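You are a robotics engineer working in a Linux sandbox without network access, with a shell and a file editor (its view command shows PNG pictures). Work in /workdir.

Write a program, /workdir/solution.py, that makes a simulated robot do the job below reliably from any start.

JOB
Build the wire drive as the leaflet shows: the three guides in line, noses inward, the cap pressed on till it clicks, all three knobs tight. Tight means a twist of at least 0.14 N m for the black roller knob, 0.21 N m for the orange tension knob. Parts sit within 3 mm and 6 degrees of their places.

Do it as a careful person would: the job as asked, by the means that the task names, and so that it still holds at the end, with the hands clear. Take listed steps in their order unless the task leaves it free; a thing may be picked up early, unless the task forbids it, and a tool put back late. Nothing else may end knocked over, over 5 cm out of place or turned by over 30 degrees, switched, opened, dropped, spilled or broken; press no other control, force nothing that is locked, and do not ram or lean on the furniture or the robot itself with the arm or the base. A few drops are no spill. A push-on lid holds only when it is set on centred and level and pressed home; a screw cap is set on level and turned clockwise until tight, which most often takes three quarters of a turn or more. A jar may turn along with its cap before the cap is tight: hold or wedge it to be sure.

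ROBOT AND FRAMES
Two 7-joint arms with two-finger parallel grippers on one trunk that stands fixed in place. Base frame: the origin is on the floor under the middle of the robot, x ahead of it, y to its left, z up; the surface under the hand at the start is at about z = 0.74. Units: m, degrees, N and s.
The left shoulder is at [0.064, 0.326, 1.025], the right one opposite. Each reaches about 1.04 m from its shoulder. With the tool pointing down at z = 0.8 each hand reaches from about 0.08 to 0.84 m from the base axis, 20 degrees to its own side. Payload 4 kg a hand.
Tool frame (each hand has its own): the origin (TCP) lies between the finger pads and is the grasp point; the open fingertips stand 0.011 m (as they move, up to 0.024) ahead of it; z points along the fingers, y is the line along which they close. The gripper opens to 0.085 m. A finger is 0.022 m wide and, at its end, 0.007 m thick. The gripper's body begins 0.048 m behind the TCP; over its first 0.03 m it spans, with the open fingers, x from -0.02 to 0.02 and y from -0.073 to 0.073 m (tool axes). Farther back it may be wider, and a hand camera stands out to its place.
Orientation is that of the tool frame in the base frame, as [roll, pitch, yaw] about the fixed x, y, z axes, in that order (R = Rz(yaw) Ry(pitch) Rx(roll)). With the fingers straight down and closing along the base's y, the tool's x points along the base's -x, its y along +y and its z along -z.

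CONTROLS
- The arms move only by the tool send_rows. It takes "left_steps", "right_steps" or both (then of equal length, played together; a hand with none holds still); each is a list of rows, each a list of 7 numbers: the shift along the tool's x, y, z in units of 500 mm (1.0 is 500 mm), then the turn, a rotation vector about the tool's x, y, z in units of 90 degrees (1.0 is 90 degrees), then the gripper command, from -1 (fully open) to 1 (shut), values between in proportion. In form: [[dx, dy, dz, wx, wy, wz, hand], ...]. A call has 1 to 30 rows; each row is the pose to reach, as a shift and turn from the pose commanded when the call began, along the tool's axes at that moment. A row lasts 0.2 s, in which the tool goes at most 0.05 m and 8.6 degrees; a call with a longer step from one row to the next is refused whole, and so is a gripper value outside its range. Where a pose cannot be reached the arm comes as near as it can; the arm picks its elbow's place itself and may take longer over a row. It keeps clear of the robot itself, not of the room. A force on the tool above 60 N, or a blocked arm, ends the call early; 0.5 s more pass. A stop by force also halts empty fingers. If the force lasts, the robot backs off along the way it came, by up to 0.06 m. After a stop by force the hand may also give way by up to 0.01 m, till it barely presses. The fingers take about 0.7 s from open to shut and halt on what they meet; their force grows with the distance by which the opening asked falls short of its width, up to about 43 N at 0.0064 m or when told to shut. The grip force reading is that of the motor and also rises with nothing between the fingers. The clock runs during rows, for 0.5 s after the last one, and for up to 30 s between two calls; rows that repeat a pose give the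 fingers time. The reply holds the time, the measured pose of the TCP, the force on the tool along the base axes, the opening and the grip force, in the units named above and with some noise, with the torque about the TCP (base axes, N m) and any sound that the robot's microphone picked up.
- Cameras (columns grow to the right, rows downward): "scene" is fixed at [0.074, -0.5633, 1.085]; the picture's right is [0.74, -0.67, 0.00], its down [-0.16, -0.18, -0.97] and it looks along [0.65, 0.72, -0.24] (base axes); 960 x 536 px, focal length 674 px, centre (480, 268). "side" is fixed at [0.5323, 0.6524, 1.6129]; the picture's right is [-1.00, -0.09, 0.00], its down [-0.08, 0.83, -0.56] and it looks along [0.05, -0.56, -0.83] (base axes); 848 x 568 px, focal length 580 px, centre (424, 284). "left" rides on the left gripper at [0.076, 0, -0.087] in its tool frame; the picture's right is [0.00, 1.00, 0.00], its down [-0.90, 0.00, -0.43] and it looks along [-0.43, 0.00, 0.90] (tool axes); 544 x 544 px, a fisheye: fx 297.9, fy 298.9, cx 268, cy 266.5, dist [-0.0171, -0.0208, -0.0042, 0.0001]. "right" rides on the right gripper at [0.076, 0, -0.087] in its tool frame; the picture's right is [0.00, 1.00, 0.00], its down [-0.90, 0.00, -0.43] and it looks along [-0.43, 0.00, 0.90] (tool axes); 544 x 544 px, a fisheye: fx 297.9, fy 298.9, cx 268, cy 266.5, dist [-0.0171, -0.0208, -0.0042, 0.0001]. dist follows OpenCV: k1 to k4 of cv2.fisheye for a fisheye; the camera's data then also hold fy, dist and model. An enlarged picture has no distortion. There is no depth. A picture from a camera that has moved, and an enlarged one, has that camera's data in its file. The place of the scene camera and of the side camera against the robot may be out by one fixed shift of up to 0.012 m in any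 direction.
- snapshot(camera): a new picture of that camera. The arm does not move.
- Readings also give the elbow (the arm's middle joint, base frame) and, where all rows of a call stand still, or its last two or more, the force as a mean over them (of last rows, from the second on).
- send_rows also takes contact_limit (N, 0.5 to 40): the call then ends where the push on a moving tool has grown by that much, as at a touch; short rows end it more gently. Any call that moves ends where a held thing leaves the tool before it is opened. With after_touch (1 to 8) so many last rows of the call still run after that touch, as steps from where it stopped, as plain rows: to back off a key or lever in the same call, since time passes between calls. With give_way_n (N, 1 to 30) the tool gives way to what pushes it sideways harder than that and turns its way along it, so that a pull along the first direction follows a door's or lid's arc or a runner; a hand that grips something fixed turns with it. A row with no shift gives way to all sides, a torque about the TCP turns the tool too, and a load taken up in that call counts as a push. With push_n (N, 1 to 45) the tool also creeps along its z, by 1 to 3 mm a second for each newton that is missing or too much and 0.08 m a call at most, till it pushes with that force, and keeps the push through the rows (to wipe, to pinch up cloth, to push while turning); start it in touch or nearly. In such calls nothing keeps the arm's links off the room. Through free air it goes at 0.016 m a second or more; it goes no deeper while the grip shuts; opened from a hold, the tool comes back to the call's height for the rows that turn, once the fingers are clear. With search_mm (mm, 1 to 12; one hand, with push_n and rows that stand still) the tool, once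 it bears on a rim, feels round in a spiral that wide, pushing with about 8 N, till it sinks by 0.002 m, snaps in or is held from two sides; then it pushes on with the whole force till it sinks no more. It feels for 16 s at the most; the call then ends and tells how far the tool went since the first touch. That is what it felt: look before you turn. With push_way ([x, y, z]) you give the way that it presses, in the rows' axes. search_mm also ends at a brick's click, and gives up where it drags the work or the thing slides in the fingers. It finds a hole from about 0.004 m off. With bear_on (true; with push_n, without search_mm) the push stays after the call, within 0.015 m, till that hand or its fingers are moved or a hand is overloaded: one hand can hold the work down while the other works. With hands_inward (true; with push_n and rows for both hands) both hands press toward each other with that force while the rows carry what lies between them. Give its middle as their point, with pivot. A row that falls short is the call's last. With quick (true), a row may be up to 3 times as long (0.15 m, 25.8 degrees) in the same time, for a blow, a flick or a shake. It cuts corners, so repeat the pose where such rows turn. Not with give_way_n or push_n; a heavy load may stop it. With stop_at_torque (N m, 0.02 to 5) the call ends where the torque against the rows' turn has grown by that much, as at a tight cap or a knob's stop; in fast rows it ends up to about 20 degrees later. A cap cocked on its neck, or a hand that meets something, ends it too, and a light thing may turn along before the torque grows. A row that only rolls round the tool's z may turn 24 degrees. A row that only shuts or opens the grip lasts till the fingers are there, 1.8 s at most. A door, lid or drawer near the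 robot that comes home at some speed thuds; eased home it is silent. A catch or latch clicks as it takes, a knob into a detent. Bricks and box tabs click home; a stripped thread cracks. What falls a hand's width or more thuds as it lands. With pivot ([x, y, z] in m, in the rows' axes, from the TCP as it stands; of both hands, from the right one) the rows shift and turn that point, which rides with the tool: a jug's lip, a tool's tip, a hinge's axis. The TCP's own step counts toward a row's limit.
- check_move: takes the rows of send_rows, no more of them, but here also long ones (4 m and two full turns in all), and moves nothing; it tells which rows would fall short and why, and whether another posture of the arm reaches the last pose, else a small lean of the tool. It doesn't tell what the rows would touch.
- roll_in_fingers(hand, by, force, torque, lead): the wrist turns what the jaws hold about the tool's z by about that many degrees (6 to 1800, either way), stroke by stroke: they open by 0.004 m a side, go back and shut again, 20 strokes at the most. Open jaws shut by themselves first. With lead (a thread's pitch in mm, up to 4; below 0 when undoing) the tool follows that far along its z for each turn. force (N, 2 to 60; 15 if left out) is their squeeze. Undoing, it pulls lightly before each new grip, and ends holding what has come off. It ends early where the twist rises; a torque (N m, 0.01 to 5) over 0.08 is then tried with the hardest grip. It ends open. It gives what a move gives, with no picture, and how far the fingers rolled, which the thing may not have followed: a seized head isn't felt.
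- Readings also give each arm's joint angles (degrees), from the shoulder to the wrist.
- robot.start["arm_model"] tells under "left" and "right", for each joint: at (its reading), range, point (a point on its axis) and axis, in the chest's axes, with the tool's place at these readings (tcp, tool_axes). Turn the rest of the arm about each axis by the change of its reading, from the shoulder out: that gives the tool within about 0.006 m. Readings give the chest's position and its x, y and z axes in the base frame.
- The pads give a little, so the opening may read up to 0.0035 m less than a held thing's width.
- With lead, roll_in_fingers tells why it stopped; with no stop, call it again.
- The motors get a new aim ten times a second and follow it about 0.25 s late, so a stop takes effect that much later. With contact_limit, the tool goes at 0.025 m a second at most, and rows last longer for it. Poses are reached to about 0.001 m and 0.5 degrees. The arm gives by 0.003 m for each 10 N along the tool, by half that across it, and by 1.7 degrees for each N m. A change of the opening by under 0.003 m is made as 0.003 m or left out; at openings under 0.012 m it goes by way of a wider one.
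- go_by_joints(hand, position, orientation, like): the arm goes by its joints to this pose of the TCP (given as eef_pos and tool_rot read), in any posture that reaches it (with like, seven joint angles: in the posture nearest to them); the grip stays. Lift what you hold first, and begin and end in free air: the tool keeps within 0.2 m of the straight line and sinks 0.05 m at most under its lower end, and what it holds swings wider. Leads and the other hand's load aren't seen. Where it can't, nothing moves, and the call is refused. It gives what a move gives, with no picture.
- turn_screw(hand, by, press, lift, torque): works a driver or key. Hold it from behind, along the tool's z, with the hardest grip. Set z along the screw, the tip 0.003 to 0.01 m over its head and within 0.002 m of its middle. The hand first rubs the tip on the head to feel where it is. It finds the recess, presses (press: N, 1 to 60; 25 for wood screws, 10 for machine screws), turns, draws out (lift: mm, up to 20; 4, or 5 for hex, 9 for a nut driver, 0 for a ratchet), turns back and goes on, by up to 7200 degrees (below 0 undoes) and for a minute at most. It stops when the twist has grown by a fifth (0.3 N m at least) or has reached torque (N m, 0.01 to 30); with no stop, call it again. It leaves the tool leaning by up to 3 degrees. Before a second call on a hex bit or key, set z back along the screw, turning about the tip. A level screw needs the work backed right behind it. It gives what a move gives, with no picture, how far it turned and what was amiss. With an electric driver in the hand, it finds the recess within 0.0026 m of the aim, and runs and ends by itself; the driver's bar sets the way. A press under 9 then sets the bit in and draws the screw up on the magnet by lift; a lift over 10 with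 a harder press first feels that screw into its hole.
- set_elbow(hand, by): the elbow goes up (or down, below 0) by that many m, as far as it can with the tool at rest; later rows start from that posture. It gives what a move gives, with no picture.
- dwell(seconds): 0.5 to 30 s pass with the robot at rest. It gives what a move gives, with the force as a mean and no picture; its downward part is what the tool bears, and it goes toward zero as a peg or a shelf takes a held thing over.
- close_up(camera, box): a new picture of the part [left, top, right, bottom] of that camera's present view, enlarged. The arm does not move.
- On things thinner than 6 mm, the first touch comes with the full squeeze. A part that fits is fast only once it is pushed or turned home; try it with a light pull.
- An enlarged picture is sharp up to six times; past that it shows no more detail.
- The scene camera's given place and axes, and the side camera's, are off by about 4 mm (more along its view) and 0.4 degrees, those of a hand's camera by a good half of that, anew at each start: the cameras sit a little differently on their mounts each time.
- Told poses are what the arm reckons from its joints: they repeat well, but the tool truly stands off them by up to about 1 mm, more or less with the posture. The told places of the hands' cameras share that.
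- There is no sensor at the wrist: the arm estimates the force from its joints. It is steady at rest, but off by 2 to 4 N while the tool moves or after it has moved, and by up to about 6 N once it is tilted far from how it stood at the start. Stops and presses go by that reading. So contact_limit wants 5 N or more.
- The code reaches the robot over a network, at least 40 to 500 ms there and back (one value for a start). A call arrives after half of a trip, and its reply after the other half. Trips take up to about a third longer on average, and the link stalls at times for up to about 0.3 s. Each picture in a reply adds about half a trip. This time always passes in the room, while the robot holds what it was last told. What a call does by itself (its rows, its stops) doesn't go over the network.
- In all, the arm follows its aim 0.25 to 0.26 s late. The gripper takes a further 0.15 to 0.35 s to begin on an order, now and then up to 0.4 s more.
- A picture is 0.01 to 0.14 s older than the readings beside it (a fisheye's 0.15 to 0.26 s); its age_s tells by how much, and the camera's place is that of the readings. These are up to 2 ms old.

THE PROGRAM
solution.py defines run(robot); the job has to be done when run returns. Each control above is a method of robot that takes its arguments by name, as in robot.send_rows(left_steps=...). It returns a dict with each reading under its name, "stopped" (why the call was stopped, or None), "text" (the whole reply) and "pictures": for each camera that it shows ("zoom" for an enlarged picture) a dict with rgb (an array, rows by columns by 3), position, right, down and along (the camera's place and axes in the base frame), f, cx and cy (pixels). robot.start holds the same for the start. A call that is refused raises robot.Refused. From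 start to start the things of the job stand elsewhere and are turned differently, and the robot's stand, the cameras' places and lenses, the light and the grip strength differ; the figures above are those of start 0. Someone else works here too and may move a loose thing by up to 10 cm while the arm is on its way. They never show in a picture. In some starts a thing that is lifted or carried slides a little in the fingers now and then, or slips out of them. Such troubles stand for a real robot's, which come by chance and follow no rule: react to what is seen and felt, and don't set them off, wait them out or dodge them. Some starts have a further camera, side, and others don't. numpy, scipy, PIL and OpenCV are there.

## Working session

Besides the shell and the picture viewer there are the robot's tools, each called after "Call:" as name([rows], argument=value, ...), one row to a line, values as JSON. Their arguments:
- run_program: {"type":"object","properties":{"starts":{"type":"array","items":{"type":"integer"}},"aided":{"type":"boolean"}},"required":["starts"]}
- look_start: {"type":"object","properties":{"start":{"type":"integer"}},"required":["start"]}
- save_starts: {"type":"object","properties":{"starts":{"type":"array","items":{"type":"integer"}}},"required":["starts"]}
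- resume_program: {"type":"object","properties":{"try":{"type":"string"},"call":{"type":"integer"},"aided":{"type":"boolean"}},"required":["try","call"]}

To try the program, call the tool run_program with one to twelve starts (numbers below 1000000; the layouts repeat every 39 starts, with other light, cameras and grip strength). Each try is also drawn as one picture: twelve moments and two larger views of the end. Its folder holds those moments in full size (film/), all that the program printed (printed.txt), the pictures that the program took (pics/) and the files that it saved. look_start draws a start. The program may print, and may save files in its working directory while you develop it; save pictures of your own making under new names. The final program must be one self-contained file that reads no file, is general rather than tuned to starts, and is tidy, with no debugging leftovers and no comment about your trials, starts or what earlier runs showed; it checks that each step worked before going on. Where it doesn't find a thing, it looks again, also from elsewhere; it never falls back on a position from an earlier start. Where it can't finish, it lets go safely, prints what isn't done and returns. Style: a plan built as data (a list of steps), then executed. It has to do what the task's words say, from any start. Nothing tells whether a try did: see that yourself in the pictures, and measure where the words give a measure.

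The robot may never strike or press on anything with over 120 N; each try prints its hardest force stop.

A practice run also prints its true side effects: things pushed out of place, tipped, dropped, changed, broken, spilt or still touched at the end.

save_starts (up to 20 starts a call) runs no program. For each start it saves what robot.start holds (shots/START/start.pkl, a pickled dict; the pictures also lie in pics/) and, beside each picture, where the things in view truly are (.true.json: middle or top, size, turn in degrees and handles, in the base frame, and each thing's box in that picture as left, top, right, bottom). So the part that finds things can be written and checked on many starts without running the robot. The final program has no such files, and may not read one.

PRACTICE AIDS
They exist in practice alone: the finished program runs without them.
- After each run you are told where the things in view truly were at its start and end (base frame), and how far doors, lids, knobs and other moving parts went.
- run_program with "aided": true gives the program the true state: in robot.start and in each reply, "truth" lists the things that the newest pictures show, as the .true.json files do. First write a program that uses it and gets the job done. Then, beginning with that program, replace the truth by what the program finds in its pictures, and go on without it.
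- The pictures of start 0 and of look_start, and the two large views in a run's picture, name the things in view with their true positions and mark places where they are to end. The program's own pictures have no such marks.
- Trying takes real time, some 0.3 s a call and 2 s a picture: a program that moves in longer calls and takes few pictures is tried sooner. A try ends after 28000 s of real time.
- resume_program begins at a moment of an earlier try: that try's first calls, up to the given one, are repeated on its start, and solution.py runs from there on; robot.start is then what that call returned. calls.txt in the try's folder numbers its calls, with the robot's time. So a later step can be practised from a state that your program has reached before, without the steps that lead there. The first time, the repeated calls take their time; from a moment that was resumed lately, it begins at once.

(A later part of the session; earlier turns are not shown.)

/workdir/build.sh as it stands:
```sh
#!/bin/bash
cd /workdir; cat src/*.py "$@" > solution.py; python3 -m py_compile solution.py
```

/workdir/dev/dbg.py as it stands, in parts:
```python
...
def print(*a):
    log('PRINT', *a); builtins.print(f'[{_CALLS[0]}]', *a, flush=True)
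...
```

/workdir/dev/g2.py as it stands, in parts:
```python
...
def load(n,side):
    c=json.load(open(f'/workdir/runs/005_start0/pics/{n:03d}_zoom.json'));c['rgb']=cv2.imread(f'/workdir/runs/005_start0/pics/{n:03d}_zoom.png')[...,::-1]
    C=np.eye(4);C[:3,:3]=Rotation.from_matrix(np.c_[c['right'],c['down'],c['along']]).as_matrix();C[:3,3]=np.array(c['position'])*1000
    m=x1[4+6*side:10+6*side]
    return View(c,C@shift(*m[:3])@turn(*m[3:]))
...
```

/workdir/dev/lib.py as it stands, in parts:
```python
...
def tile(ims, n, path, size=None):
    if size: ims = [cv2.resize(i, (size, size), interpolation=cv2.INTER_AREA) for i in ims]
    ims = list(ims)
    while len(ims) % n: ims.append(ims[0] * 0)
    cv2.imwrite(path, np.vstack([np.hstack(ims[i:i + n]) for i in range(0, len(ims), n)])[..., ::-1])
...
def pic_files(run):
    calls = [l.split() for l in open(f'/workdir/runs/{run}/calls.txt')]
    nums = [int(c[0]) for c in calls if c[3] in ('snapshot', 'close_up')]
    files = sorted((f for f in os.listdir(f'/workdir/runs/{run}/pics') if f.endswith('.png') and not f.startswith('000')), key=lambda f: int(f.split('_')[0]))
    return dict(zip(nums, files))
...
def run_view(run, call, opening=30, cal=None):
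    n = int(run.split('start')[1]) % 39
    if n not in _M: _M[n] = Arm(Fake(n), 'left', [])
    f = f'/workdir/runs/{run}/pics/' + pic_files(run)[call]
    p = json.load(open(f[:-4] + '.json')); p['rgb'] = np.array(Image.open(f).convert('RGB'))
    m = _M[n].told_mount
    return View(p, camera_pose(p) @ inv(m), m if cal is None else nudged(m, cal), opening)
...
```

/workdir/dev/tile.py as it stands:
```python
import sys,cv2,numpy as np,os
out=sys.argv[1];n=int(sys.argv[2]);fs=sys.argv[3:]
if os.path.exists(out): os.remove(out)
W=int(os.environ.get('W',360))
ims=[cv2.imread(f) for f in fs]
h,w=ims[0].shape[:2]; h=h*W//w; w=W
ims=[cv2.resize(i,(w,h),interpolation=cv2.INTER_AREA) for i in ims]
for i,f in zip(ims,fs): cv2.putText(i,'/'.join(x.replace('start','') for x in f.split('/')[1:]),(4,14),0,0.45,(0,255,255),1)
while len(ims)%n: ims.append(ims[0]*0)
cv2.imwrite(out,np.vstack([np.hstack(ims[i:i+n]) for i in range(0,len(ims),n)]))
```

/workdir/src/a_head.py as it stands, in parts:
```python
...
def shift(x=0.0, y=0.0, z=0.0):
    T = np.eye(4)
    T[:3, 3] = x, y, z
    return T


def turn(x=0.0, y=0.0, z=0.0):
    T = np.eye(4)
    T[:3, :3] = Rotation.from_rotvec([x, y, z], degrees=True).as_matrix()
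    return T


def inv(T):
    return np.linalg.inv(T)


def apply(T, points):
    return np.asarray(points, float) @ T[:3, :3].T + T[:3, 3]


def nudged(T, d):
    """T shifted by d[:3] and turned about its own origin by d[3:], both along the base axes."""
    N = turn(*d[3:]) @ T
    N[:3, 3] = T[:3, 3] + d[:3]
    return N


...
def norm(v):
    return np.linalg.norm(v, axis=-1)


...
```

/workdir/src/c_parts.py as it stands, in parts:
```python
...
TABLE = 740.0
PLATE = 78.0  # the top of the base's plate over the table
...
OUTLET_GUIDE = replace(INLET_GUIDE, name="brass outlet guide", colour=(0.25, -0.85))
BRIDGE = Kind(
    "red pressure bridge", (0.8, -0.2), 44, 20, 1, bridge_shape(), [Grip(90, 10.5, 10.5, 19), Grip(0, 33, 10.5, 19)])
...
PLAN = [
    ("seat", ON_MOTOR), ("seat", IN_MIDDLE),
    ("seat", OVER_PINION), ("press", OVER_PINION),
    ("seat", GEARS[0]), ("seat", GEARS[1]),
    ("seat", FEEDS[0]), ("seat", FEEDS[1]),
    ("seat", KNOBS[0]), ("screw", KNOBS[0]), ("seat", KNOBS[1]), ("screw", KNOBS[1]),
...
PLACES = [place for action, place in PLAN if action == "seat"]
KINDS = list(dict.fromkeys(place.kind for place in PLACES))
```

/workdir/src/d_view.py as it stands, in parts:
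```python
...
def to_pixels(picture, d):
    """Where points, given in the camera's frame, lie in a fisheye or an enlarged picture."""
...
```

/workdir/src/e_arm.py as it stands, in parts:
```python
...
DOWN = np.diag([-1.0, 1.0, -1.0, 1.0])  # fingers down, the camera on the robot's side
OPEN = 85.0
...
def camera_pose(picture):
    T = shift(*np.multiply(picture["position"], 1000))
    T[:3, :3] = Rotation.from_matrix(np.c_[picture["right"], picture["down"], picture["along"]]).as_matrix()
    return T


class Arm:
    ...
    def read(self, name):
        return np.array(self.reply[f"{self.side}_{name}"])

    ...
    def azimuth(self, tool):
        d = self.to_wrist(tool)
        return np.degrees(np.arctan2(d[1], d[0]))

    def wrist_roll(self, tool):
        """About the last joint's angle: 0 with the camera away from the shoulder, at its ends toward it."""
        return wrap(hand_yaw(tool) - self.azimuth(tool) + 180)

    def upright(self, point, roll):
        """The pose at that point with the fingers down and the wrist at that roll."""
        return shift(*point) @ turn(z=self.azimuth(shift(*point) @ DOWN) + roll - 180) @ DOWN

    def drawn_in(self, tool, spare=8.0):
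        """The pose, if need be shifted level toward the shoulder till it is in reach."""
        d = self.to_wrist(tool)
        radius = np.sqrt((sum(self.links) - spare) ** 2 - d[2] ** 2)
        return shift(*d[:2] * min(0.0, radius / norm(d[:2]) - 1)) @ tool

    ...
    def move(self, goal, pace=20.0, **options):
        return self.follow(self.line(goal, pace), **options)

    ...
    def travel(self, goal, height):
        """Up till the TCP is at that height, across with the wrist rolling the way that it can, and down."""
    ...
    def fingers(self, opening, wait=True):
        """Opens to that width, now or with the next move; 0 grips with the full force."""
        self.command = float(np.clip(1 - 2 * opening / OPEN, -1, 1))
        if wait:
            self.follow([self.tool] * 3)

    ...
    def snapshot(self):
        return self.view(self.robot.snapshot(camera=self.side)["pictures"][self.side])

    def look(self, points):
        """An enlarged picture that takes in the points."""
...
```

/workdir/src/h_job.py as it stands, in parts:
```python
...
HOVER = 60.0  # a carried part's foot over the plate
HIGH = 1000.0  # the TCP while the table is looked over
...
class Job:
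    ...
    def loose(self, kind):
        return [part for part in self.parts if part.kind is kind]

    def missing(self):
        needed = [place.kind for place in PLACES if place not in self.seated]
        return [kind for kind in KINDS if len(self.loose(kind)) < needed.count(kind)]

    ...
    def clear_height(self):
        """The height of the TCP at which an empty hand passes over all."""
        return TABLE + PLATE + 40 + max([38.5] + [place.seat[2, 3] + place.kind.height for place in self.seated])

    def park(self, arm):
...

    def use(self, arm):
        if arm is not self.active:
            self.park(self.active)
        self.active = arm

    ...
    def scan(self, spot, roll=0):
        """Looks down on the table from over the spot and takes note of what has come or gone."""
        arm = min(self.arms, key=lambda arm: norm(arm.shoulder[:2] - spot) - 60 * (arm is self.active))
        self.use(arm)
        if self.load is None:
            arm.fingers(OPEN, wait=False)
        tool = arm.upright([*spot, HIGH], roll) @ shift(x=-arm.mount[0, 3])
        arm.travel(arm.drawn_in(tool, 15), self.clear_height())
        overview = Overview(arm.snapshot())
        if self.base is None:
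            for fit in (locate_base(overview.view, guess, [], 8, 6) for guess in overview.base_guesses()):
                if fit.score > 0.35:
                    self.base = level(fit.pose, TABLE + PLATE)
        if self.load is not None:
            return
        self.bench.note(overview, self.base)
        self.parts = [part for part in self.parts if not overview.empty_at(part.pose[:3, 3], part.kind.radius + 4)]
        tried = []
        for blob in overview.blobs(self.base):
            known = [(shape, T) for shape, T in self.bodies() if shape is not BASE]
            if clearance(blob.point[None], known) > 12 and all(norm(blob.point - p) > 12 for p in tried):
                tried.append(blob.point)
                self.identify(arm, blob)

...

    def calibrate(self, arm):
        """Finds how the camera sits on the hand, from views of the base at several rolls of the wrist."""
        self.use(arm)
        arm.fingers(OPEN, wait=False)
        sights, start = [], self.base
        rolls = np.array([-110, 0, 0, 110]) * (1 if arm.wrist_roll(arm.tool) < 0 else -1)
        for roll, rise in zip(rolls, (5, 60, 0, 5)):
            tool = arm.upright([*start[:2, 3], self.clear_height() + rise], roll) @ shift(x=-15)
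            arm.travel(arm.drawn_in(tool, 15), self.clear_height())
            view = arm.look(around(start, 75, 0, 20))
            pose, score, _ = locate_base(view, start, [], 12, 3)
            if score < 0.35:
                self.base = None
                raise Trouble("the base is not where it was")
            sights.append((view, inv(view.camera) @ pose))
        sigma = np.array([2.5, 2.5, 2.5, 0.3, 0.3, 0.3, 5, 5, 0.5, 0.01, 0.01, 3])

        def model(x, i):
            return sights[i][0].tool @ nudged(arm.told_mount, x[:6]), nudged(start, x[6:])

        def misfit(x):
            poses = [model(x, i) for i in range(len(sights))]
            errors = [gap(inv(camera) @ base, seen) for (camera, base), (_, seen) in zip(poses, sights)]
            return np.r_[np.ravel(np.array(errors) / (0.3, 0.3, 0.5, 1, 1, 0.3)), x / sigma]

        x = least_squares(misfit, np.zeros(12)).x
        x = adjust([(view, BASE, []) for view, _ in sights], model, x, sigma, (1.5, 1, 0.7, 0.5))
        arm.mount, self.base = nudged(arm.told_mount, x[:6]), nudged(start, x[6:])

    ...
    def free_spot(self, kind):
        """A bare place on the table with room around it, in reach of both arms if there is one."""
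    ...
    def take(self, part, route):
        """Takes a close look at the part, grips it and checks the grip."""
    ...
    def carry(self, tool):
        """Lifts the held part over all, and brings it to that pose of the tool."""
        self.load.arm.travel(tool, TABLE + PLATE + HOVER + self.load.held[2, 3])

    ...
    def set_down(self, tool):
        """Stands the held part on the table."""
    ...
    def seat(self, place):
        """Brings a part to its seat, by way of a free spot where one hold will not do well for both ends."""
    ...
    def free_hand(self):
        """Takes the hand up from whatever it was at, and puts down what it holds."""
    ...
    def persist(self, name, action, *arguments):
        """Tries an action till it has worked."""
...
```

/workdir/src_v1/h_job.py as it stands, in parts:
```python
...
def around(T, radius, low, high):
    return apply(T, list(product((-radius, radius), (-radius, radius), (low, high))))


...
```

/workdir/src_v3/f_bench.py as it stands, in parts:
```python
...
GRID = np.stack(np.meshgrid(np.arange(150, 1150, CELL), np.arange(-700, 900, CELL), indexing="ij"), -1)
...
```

```bash
cd /workdir && python3 - <<'EOF'
exec(open('/workdir/dev/lib.py').read())
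pf = pic_files('015_start13')
ims = []
for c, f in pf.items():
    if 136 < c < 345 and 'zoom' not in f:
        v = run_view('015_start13', c, 85) if False else None
        p = json.load(open(f'runs/015_start13/pics/{f[:-4]}.json')); rgb = np.array(Image.open(f'runs/015_start13/pics/{f}').convert('RGB'))
        d = apply(inv(camera_pose(p)), np.array([649, -159, 823.])); u = to_pixels(p, d).astype(int)
        if norm(d) < 300 and (u > 50).all() and (u < 490).all(): ims.append(cv2.resize(rgb[u[1]-50:u[1]+50, u[0]-50:u[0]+50], (330, 330), interpolation=cv2.INTER_CUBIC))
ims = ims[:3] + [np.array(Image.open('runs/015_start13/' + f).convert('RGB')) for f in sorted(os.listdir('runs/015_start13')) if f.endswith('take.jpg')][:1]
tile(ims, 4, '/tmp/a.png', 330)
EOF
```

```text
(no output)
```

View /tmp/a.png

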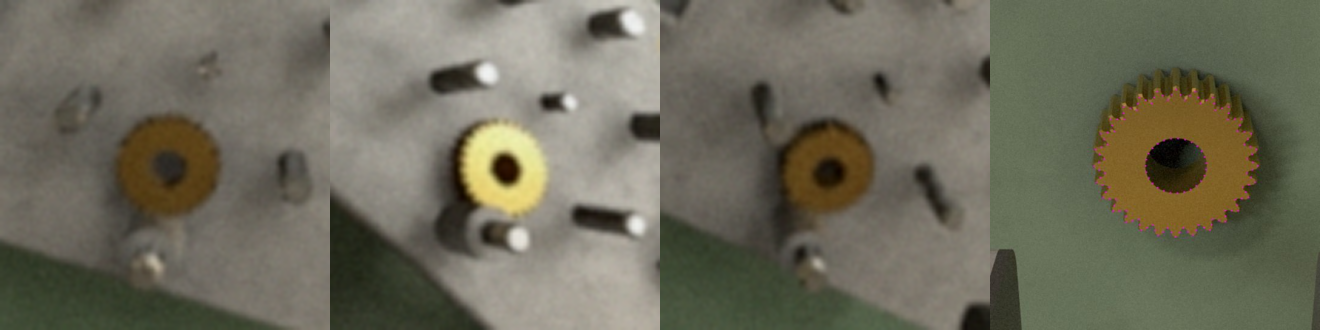

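```bash
cd /workdir && cat > dev/u1.py <<'EOF'


def run(robot):
    job = Job(robot)
    job.persist("survey", job.survey)
    left, right = job.arms
    job.use(left)
    right.travel(right.upright([560, -680, 1000], 0), 1000)
    job.arms = [left]
    cam = robot.start["pictures"]["scene"]
    for kind in KINDS:
        if kind is OUTLET_GUIDE: continue
        try:
            rs = [(p, job.route(kind, p, [p.pose @ turn(z=a) for a in range(0, 360, 30)])) for p in job.loose(kind)]
            part, route = min(rs, key=lambda r: r[1].cost)
            job.take(part, route)
            up = shift(500, -50, 1060) @ turn(z=-90) @ DOWN
            job.carry(up)
            for k, a in enumerate((100, 60)):
                left.move(nudged(up, [0, 0, 0, -a, 0, 0]))
                c = (left.tool @ inv(job.load.held) @ shift(z=kind.height / 2))[:3, 3]
                u = to_pixels(cam, apply(inv(camera_pose(cam)), c)); h = 45 if kind is not BRIDGE else 70
                p = robot.close_up(camera="scene", box=[int(u[0] - h), int(max(0, u[1] - h)), int(u[0] + h), int(max(0, u[1] - h) + 2 * h)])["pictures"]["zoom"]
                cv2.imwrite(f"u_{kind.name.replace(' ', '_')}_{k}.png", p["rgb"][..., ::-1])
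            left.move(up)
            job.set_down(part.pose @ route.hold.tool if kind.folds == 1 and False else route.take)
        except Trouble as t:
            print(kind.name, t); job.free_hand()
EOF
./build.sh dev/u1.py
```

```text
(no output)
```

Call:
run_program(starts=[0], aided=true)

```text
start 0: the program ran to its end; ended at 635 s after 360 calls; force stops 0; side effects: none; picture: runs/016_start0/film.png
truly, at the start (base frame, m): wire drive base middle [0.666, -0.014, 0.798], turned -94.0 degrees; brass pinion middle [0.51, 0.032, 0.745], turned -146.0 degrees; white centre guide middle [0.775, 0.318, 0.755], turned 168.0 degrees; black drive gear middle [0.541, 0.387, 0.751], turned 64.0 degrees; grooved feed roller middle [0.693, 0.194, 0.746], turned -167.0 degrees; geared pressure roller middle [0.526, -0.102, 0.751], turned 46.0 degrees; black drive gear middle [0.795, 0.182, 0.751], turned 169.0 degrees; grooved feed roller middle [0.893, 0.295, 0.746], turned 134.0 degrees; geared pressure roller middle [0.84, -0.114, 0.751], turned -112.0 degrees; blue inlet guide middle [0.501, 0.085, 0.756], turned 28.0 degrees; brass outlet guide middle [0.452, 0.139, 0.756], turned 155.0 degrees; red pressure bridge middle [0.603, 0.158, 0.75], turned 50.0 degrees; yellow shaft cap middle [0.728, 0.335, 0.748], turned -28.0 degrees; black roller knob middle [0.558, 0.271, 0.751], turned 37.0 degrees; black roller knob middle [0.695, 0.464, 0.751], turned 161.0 degrees; orange tension knob middle [0.521, -0.233, 0.757], turned -10.0 degrees
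truly, at the end (base frame, m): wire drive base middle [0.666, -0.014, 0.798], turned -94.0 degrees; brass pinion middle [0.51, 0.035, 0.745], turned -146.0 degrees; white centre guide middle [0.776, 0.324, 0.755], turned 169.0 degrees; black drive gear middle [0.541, 0.392, 0.751], turned 65.0 degrees; grooved feed roller middle [0.693, 0.198, 0.746], turned -166.0 degrees; geared pressure roller middle [0.528, -0.099, 0.751], turned 46.0 degrees; black drive gear middle [0.795, 0.182, 0.751], turned 169.0 degrees; grooved feed roller middle [0.893, 0.295, 0.746], turned 134.0 degrees; geared pressure roller middle [0.84, -0.114, 0.751], turned -112.0 degrees; blue inlet guide middle [0.501, 0.089, 0.756], turned 29.0 degrees; brass outlet guide middle [0.452, 0.139, 0.756], turned 155.0 degrees; red pressure bridge middle [0.605, 0.162, 0.75], turned 50.0 degrees; yellow shaft cap middle [0.728, 0.339, 0.748], turned -29.0 degrees; black roller knob middle [0.558, 0.271, 0.751], turned 37.0 degrees; black roller knob middle [0.695, 0.47, 0.751], turned 162.0 degrees; orange tension knob middle [0.522, -0.229, 0.757], turned -9.0 degrees
```

```bash
cd /workdir && W=270 python3 dev/tile.py /tmp/a.png 6 runs/016_start0/u_*.png
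```

```text
(no output)
```

View /tmp/a.png

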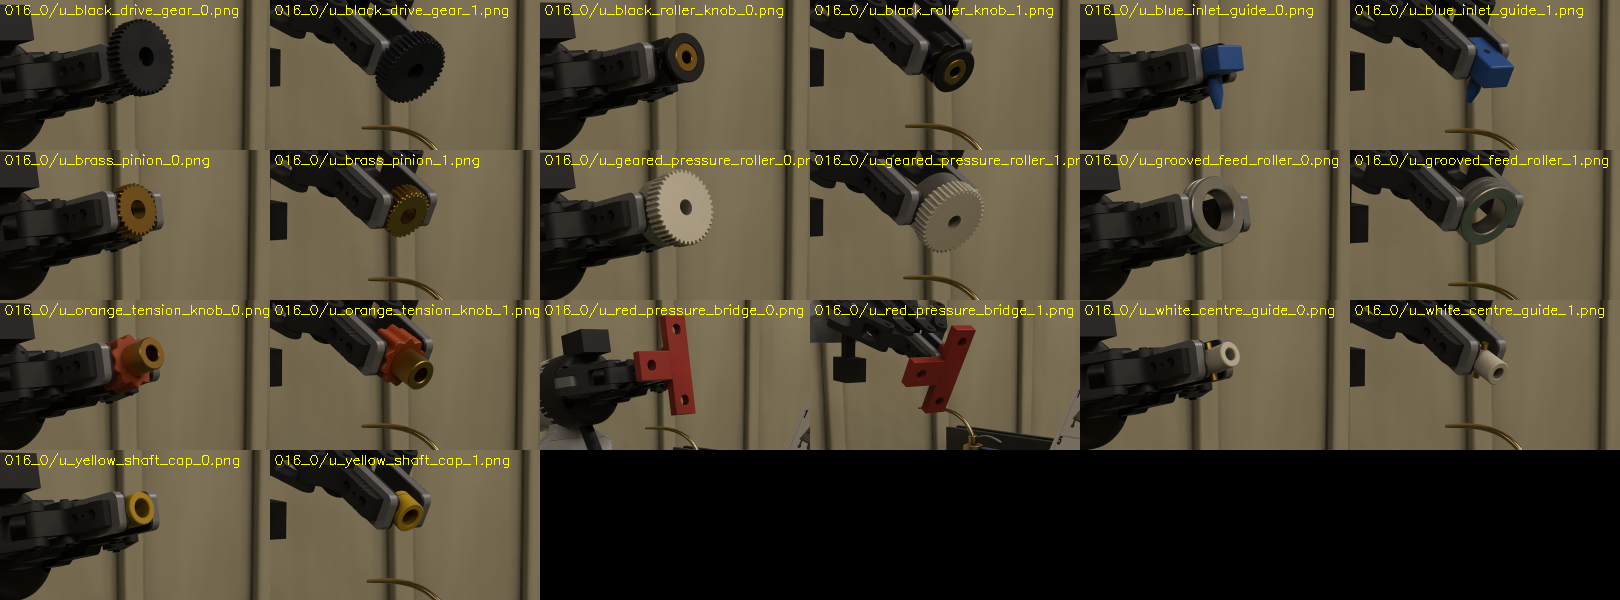

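```bash
cd /workdir && python3 - <<'EOF'
import cv2, numpy as np
ims=[]
for n in ['black_roller_knob_0','black_roller_knob_1','yellow_shaft_cap_0','white_centre_guide_0','orange_tension_knob_1','grooved_feed_roller_0','blue_inlet_guide_1','geared_pressure_roller_1']:
    im=cv2.imread(f'runs/016_start0/u_{n}.png'); h,w=im.shape[:2]
    c=im[int(h*.08):int(h*.72), int(w*.52-h*.32):int(w*.52+h*.32)]
    ims.append(cv2.resize((255*(c/255.)**.6).astype(np.uint8),(360,360)))
cv2.imwrite('/tmp/a.png',np.vstack([np.hstack(ims[:4]),np.hstack(ims[4:])]))
EOF
```

```text
(no output)
```

View /tmp/a.png

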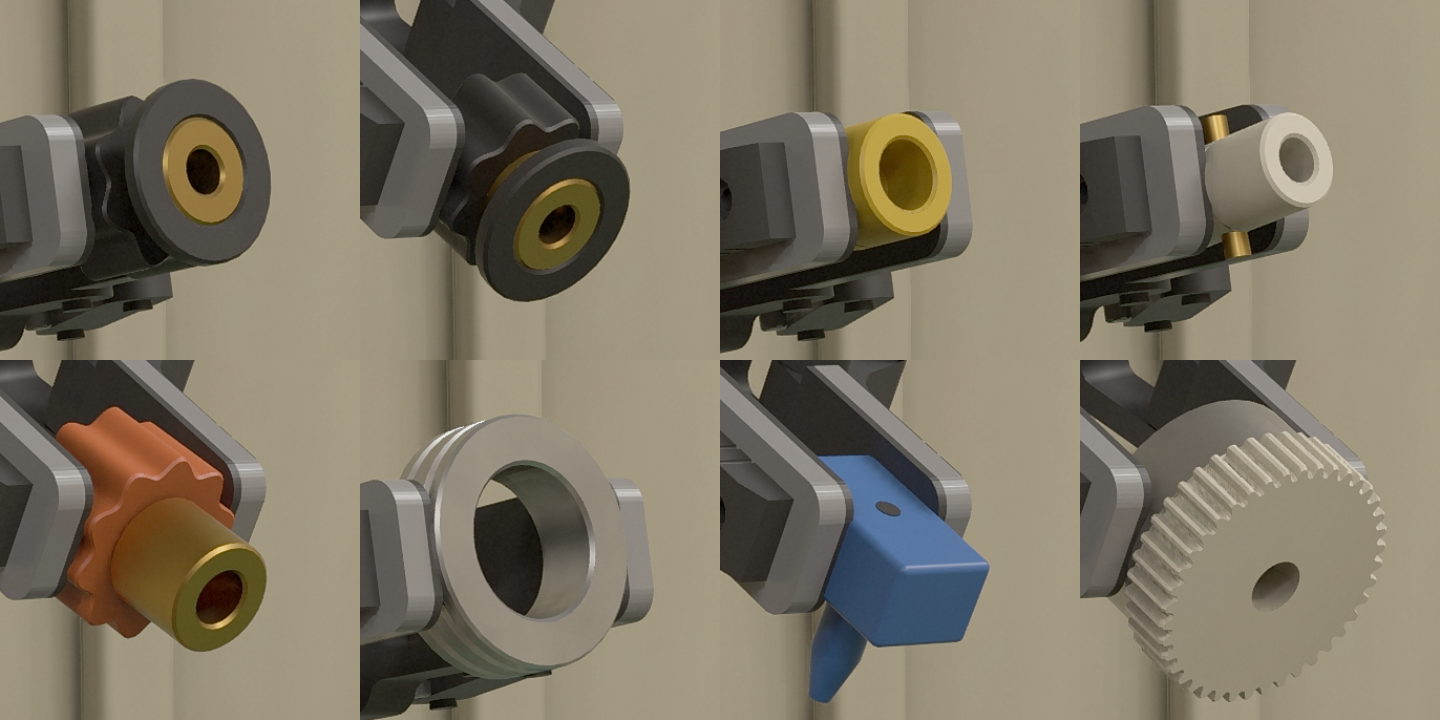

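```bash
cd /workdir && python3 - <<'EOF'
def sub(path, old, new):
    s = open(path).read(); assert s.count(old) == 1, (path, old, s.count(old)); open(path, 'w').write(s.replace(old, new))
sub('src/h_job.py', '''    def calibrate(self, arm):
        """Finds how the camera sits on the hand, from views of the base at several rolls of the wrist."""
        self.use(arm)
        arm.fingers(OPEN, wait=False)
        sights, start = [], self.base
        rolls = np.array([-110, 0, 0, 110]) * (1 if arm.wrist_roll(arm.tool) < 0 else -1)
        for roll, rise in zip(rolls, (5, 60, 0, 5)):
            tool = arm.upright([*start[:2, 3], self.clear_height() + rise], roll) @ shift(x=-15)
            arm.travel(arm.drawn_in(tool, 15), self.clear_height())
            view = arm.look(around(start, 75, 0, 20))
''', '''    def circle(self, arm, points, stations=((-110, 0), (0, 0), (110, 0))):
        """Pictures of the points from several sides; a station is the wrist's roll and a height."""
        self.use(arm)
        arm.fingers(OPEN, wait=False)
        way = 1 if arm.wrist_roll(arm.tool) < 0 else -1
        for roll, rise in stations:
            tool = arm.upright([*points.mean(0)[:2], self.clear_height() + rise], way * roll) @ shift(x=-15)
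            arm.travel(arm.drawn_in(tool, 15), self.clear_height())
            yield arm.look(points)

    def calibrate(self, arm):
        """Finds how the camera sits on the hand, from views of the base."""
        sights, start = [], self.base
        for view in self.circle(arm, around(start, 75, 0, 20), ((-110, 5), (0, 60), (0, 0), (110, 5))):
''')
sub('src/h_job.py', '''        arm = min(self.arms, key=lambda arm: norm(arm.shoulder[:2] - spot) - 60 * (arm is self.active))
        self.use(arm)
        if self.load''', '''        arm = self.arm_for(spot)
        self.use(arm)
        if self.load''')
sub('src/h_job.py', '''    def use(self, arm):''', '''    def arm_for(self, spot):
        return min(self.arms, key=lambda arm: norm(arm.shoulder[:2] - spot[:2]) - 60 * (arm is self.active))

    def use(self, arm):''')
sub('src/h_job.py', '''        return TABLE + PLATE + 40 + max([38.5] + [place.seat[2, 3] + place.kind.height for place in self.seated])
''', '''        top = max([38.5] + [place.seat[2, 3] + place.kind.height for place in self.seated])
        return TABLE + PLATE + top + (65 if self.missing() else 40)
''')
EOF
cat > dev/u2.py <<'EOF'


import pickle
def run(robot):
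    last = [None]
    class Spy:
        start, Refused = robot.start, robot.Refused
        def __getattr__(s, n):
            def g(**k):
                out = getattr(robot, n)(**k)
                if 'truth' in out: last[0] = out['truth']
                return out
            return g
    job = Job(Spy())
    seed = int(abs(robot.start['left_eef_pos'][0]) * 1e4 + robot.start['pictures']['left']['rgb'].sum())
    rng = np.random.default_rng(seed)
    job.persist("survey", job.survey)
    k = {666: 0, 590: 3, 594: 5, 645: 7, 426: 9, 529: 11, 551: 13, 624: 1}
    k = k[min(k, key=lambda x: abs(x - job.base[0, 3] ) + 100 * (x == 590) * (job.base[1, 3] > 80) + 100 * (x == 594) * (job.base[1, 3] < 80))]
    for action, place in [s for s in PLAN if s[0] == 'seat'][:k]:
        job.persist(action, job.seat, place)
    rest = PLACES[k:]
    on_base = set(range(min(3, len(rest)))) if k else {0, 1}
    for i, place in enumerate(rest):
        kind = place.kind
        try:
            if i in on_base:
                spot = job.base @ shift(*(rng.uniform(-1, 1, 2) * (50, 35)), HOVER) @ turn(z=rng.uniform(0, 360)); tip = rng.uniform(0, 15)
            else:
                spot = job.free_spot(replace(kind, radius=40)) @ shift(z=rng.uniform(50, 90)); tip = rng.uniform(50, 115)
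            rs = [(p, job.route(kind, p, [spot @ turn(z=a) for a in range(0, 360, 30)])) for p in job.loose(kind)]
            part, route = min(rs, key=lambda r: r[1].cost)
            if route.arm is None: continue
            arm = route.arm
            job.take(part, route)
            job.carry(shift(z=60 * (i not in on_base)) @ route.put)
            az = np.radians(arm.azimuth(arm.tool))
            up = arm.tool
            arm.move(nudged(up, [0, 0, 0, tip * np.sin(az), -tip * np.cos(az), 0]))
            arm.fingers(OPEN); job.load = None
            arm.move(shift(z=30) @ up)
            job.scan(spot[:2, 3]) if False else arm.travel(arm.drawn_in(arm.upright([*spot[:2, 3], HIGH], 0) @ shift(x=-76), 15), 950)
            arm.snapshot()
            known = [p.pose[:2, 3] for p in job.parts] + [(job.base @ p.seat)[:2, 3] for p in job.seated]
            ts = [t for t in last[0] if t['name'] == kind.name and all(norm(np.array(t['centre'][:2]) * 1000 - q) > 11 for q in [p.pose[:2, 3] for p in job.parts if p.kind is kind] + [(job.base @ p.seat)[:2, 3] for p in job.seated if p.kind is kind])]
            if not ts: print(kind.name, 'gone'); continue
            t = min(ts, key=lambda t: norm(np.array(t['centre'][:2]) * 1000 - spot[:2, 3])); c = np.array(t['centre']) * 1000
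            base = c[2] > 800
            pts = around(job.base, 90, 0, 30) if base else around(shift(*c[:2] + rng.uniform(-10, 10, 2), TABLE), 35 + kind.radius, 0, 30)
            views = list(job.circle(job.arm_for(pts.mean(0)), pts))
            t = min([u for u in last[0] if u['name'] == kind.name] + [t], key=lambda u: norm(np.array(u['centre']) * 1000 - c))
            pickle.dump(dict(kind=kind.name, truth=t, views=[(v.picture, v.tool, job.active.mount) for v in views], pts=pts, base=job.base, seated=k,
                             parts=[(p.kind.name, p.pose) for p in job.parts]), open(f'stray_{i:02d}.pkl', 'wb'))
            print(kind.name[-11:], 'B' if base else 'T', t['tilt'], end='; ')
            if not base:
                job.bench.bare &= norm(GRID - c[:2]) > 70
        except Trouble as t:
            print(kind.name, t); job.load = None; job.free_hand()
EOF
./build.sh dev/u2.py
```

```text
(no output)
```

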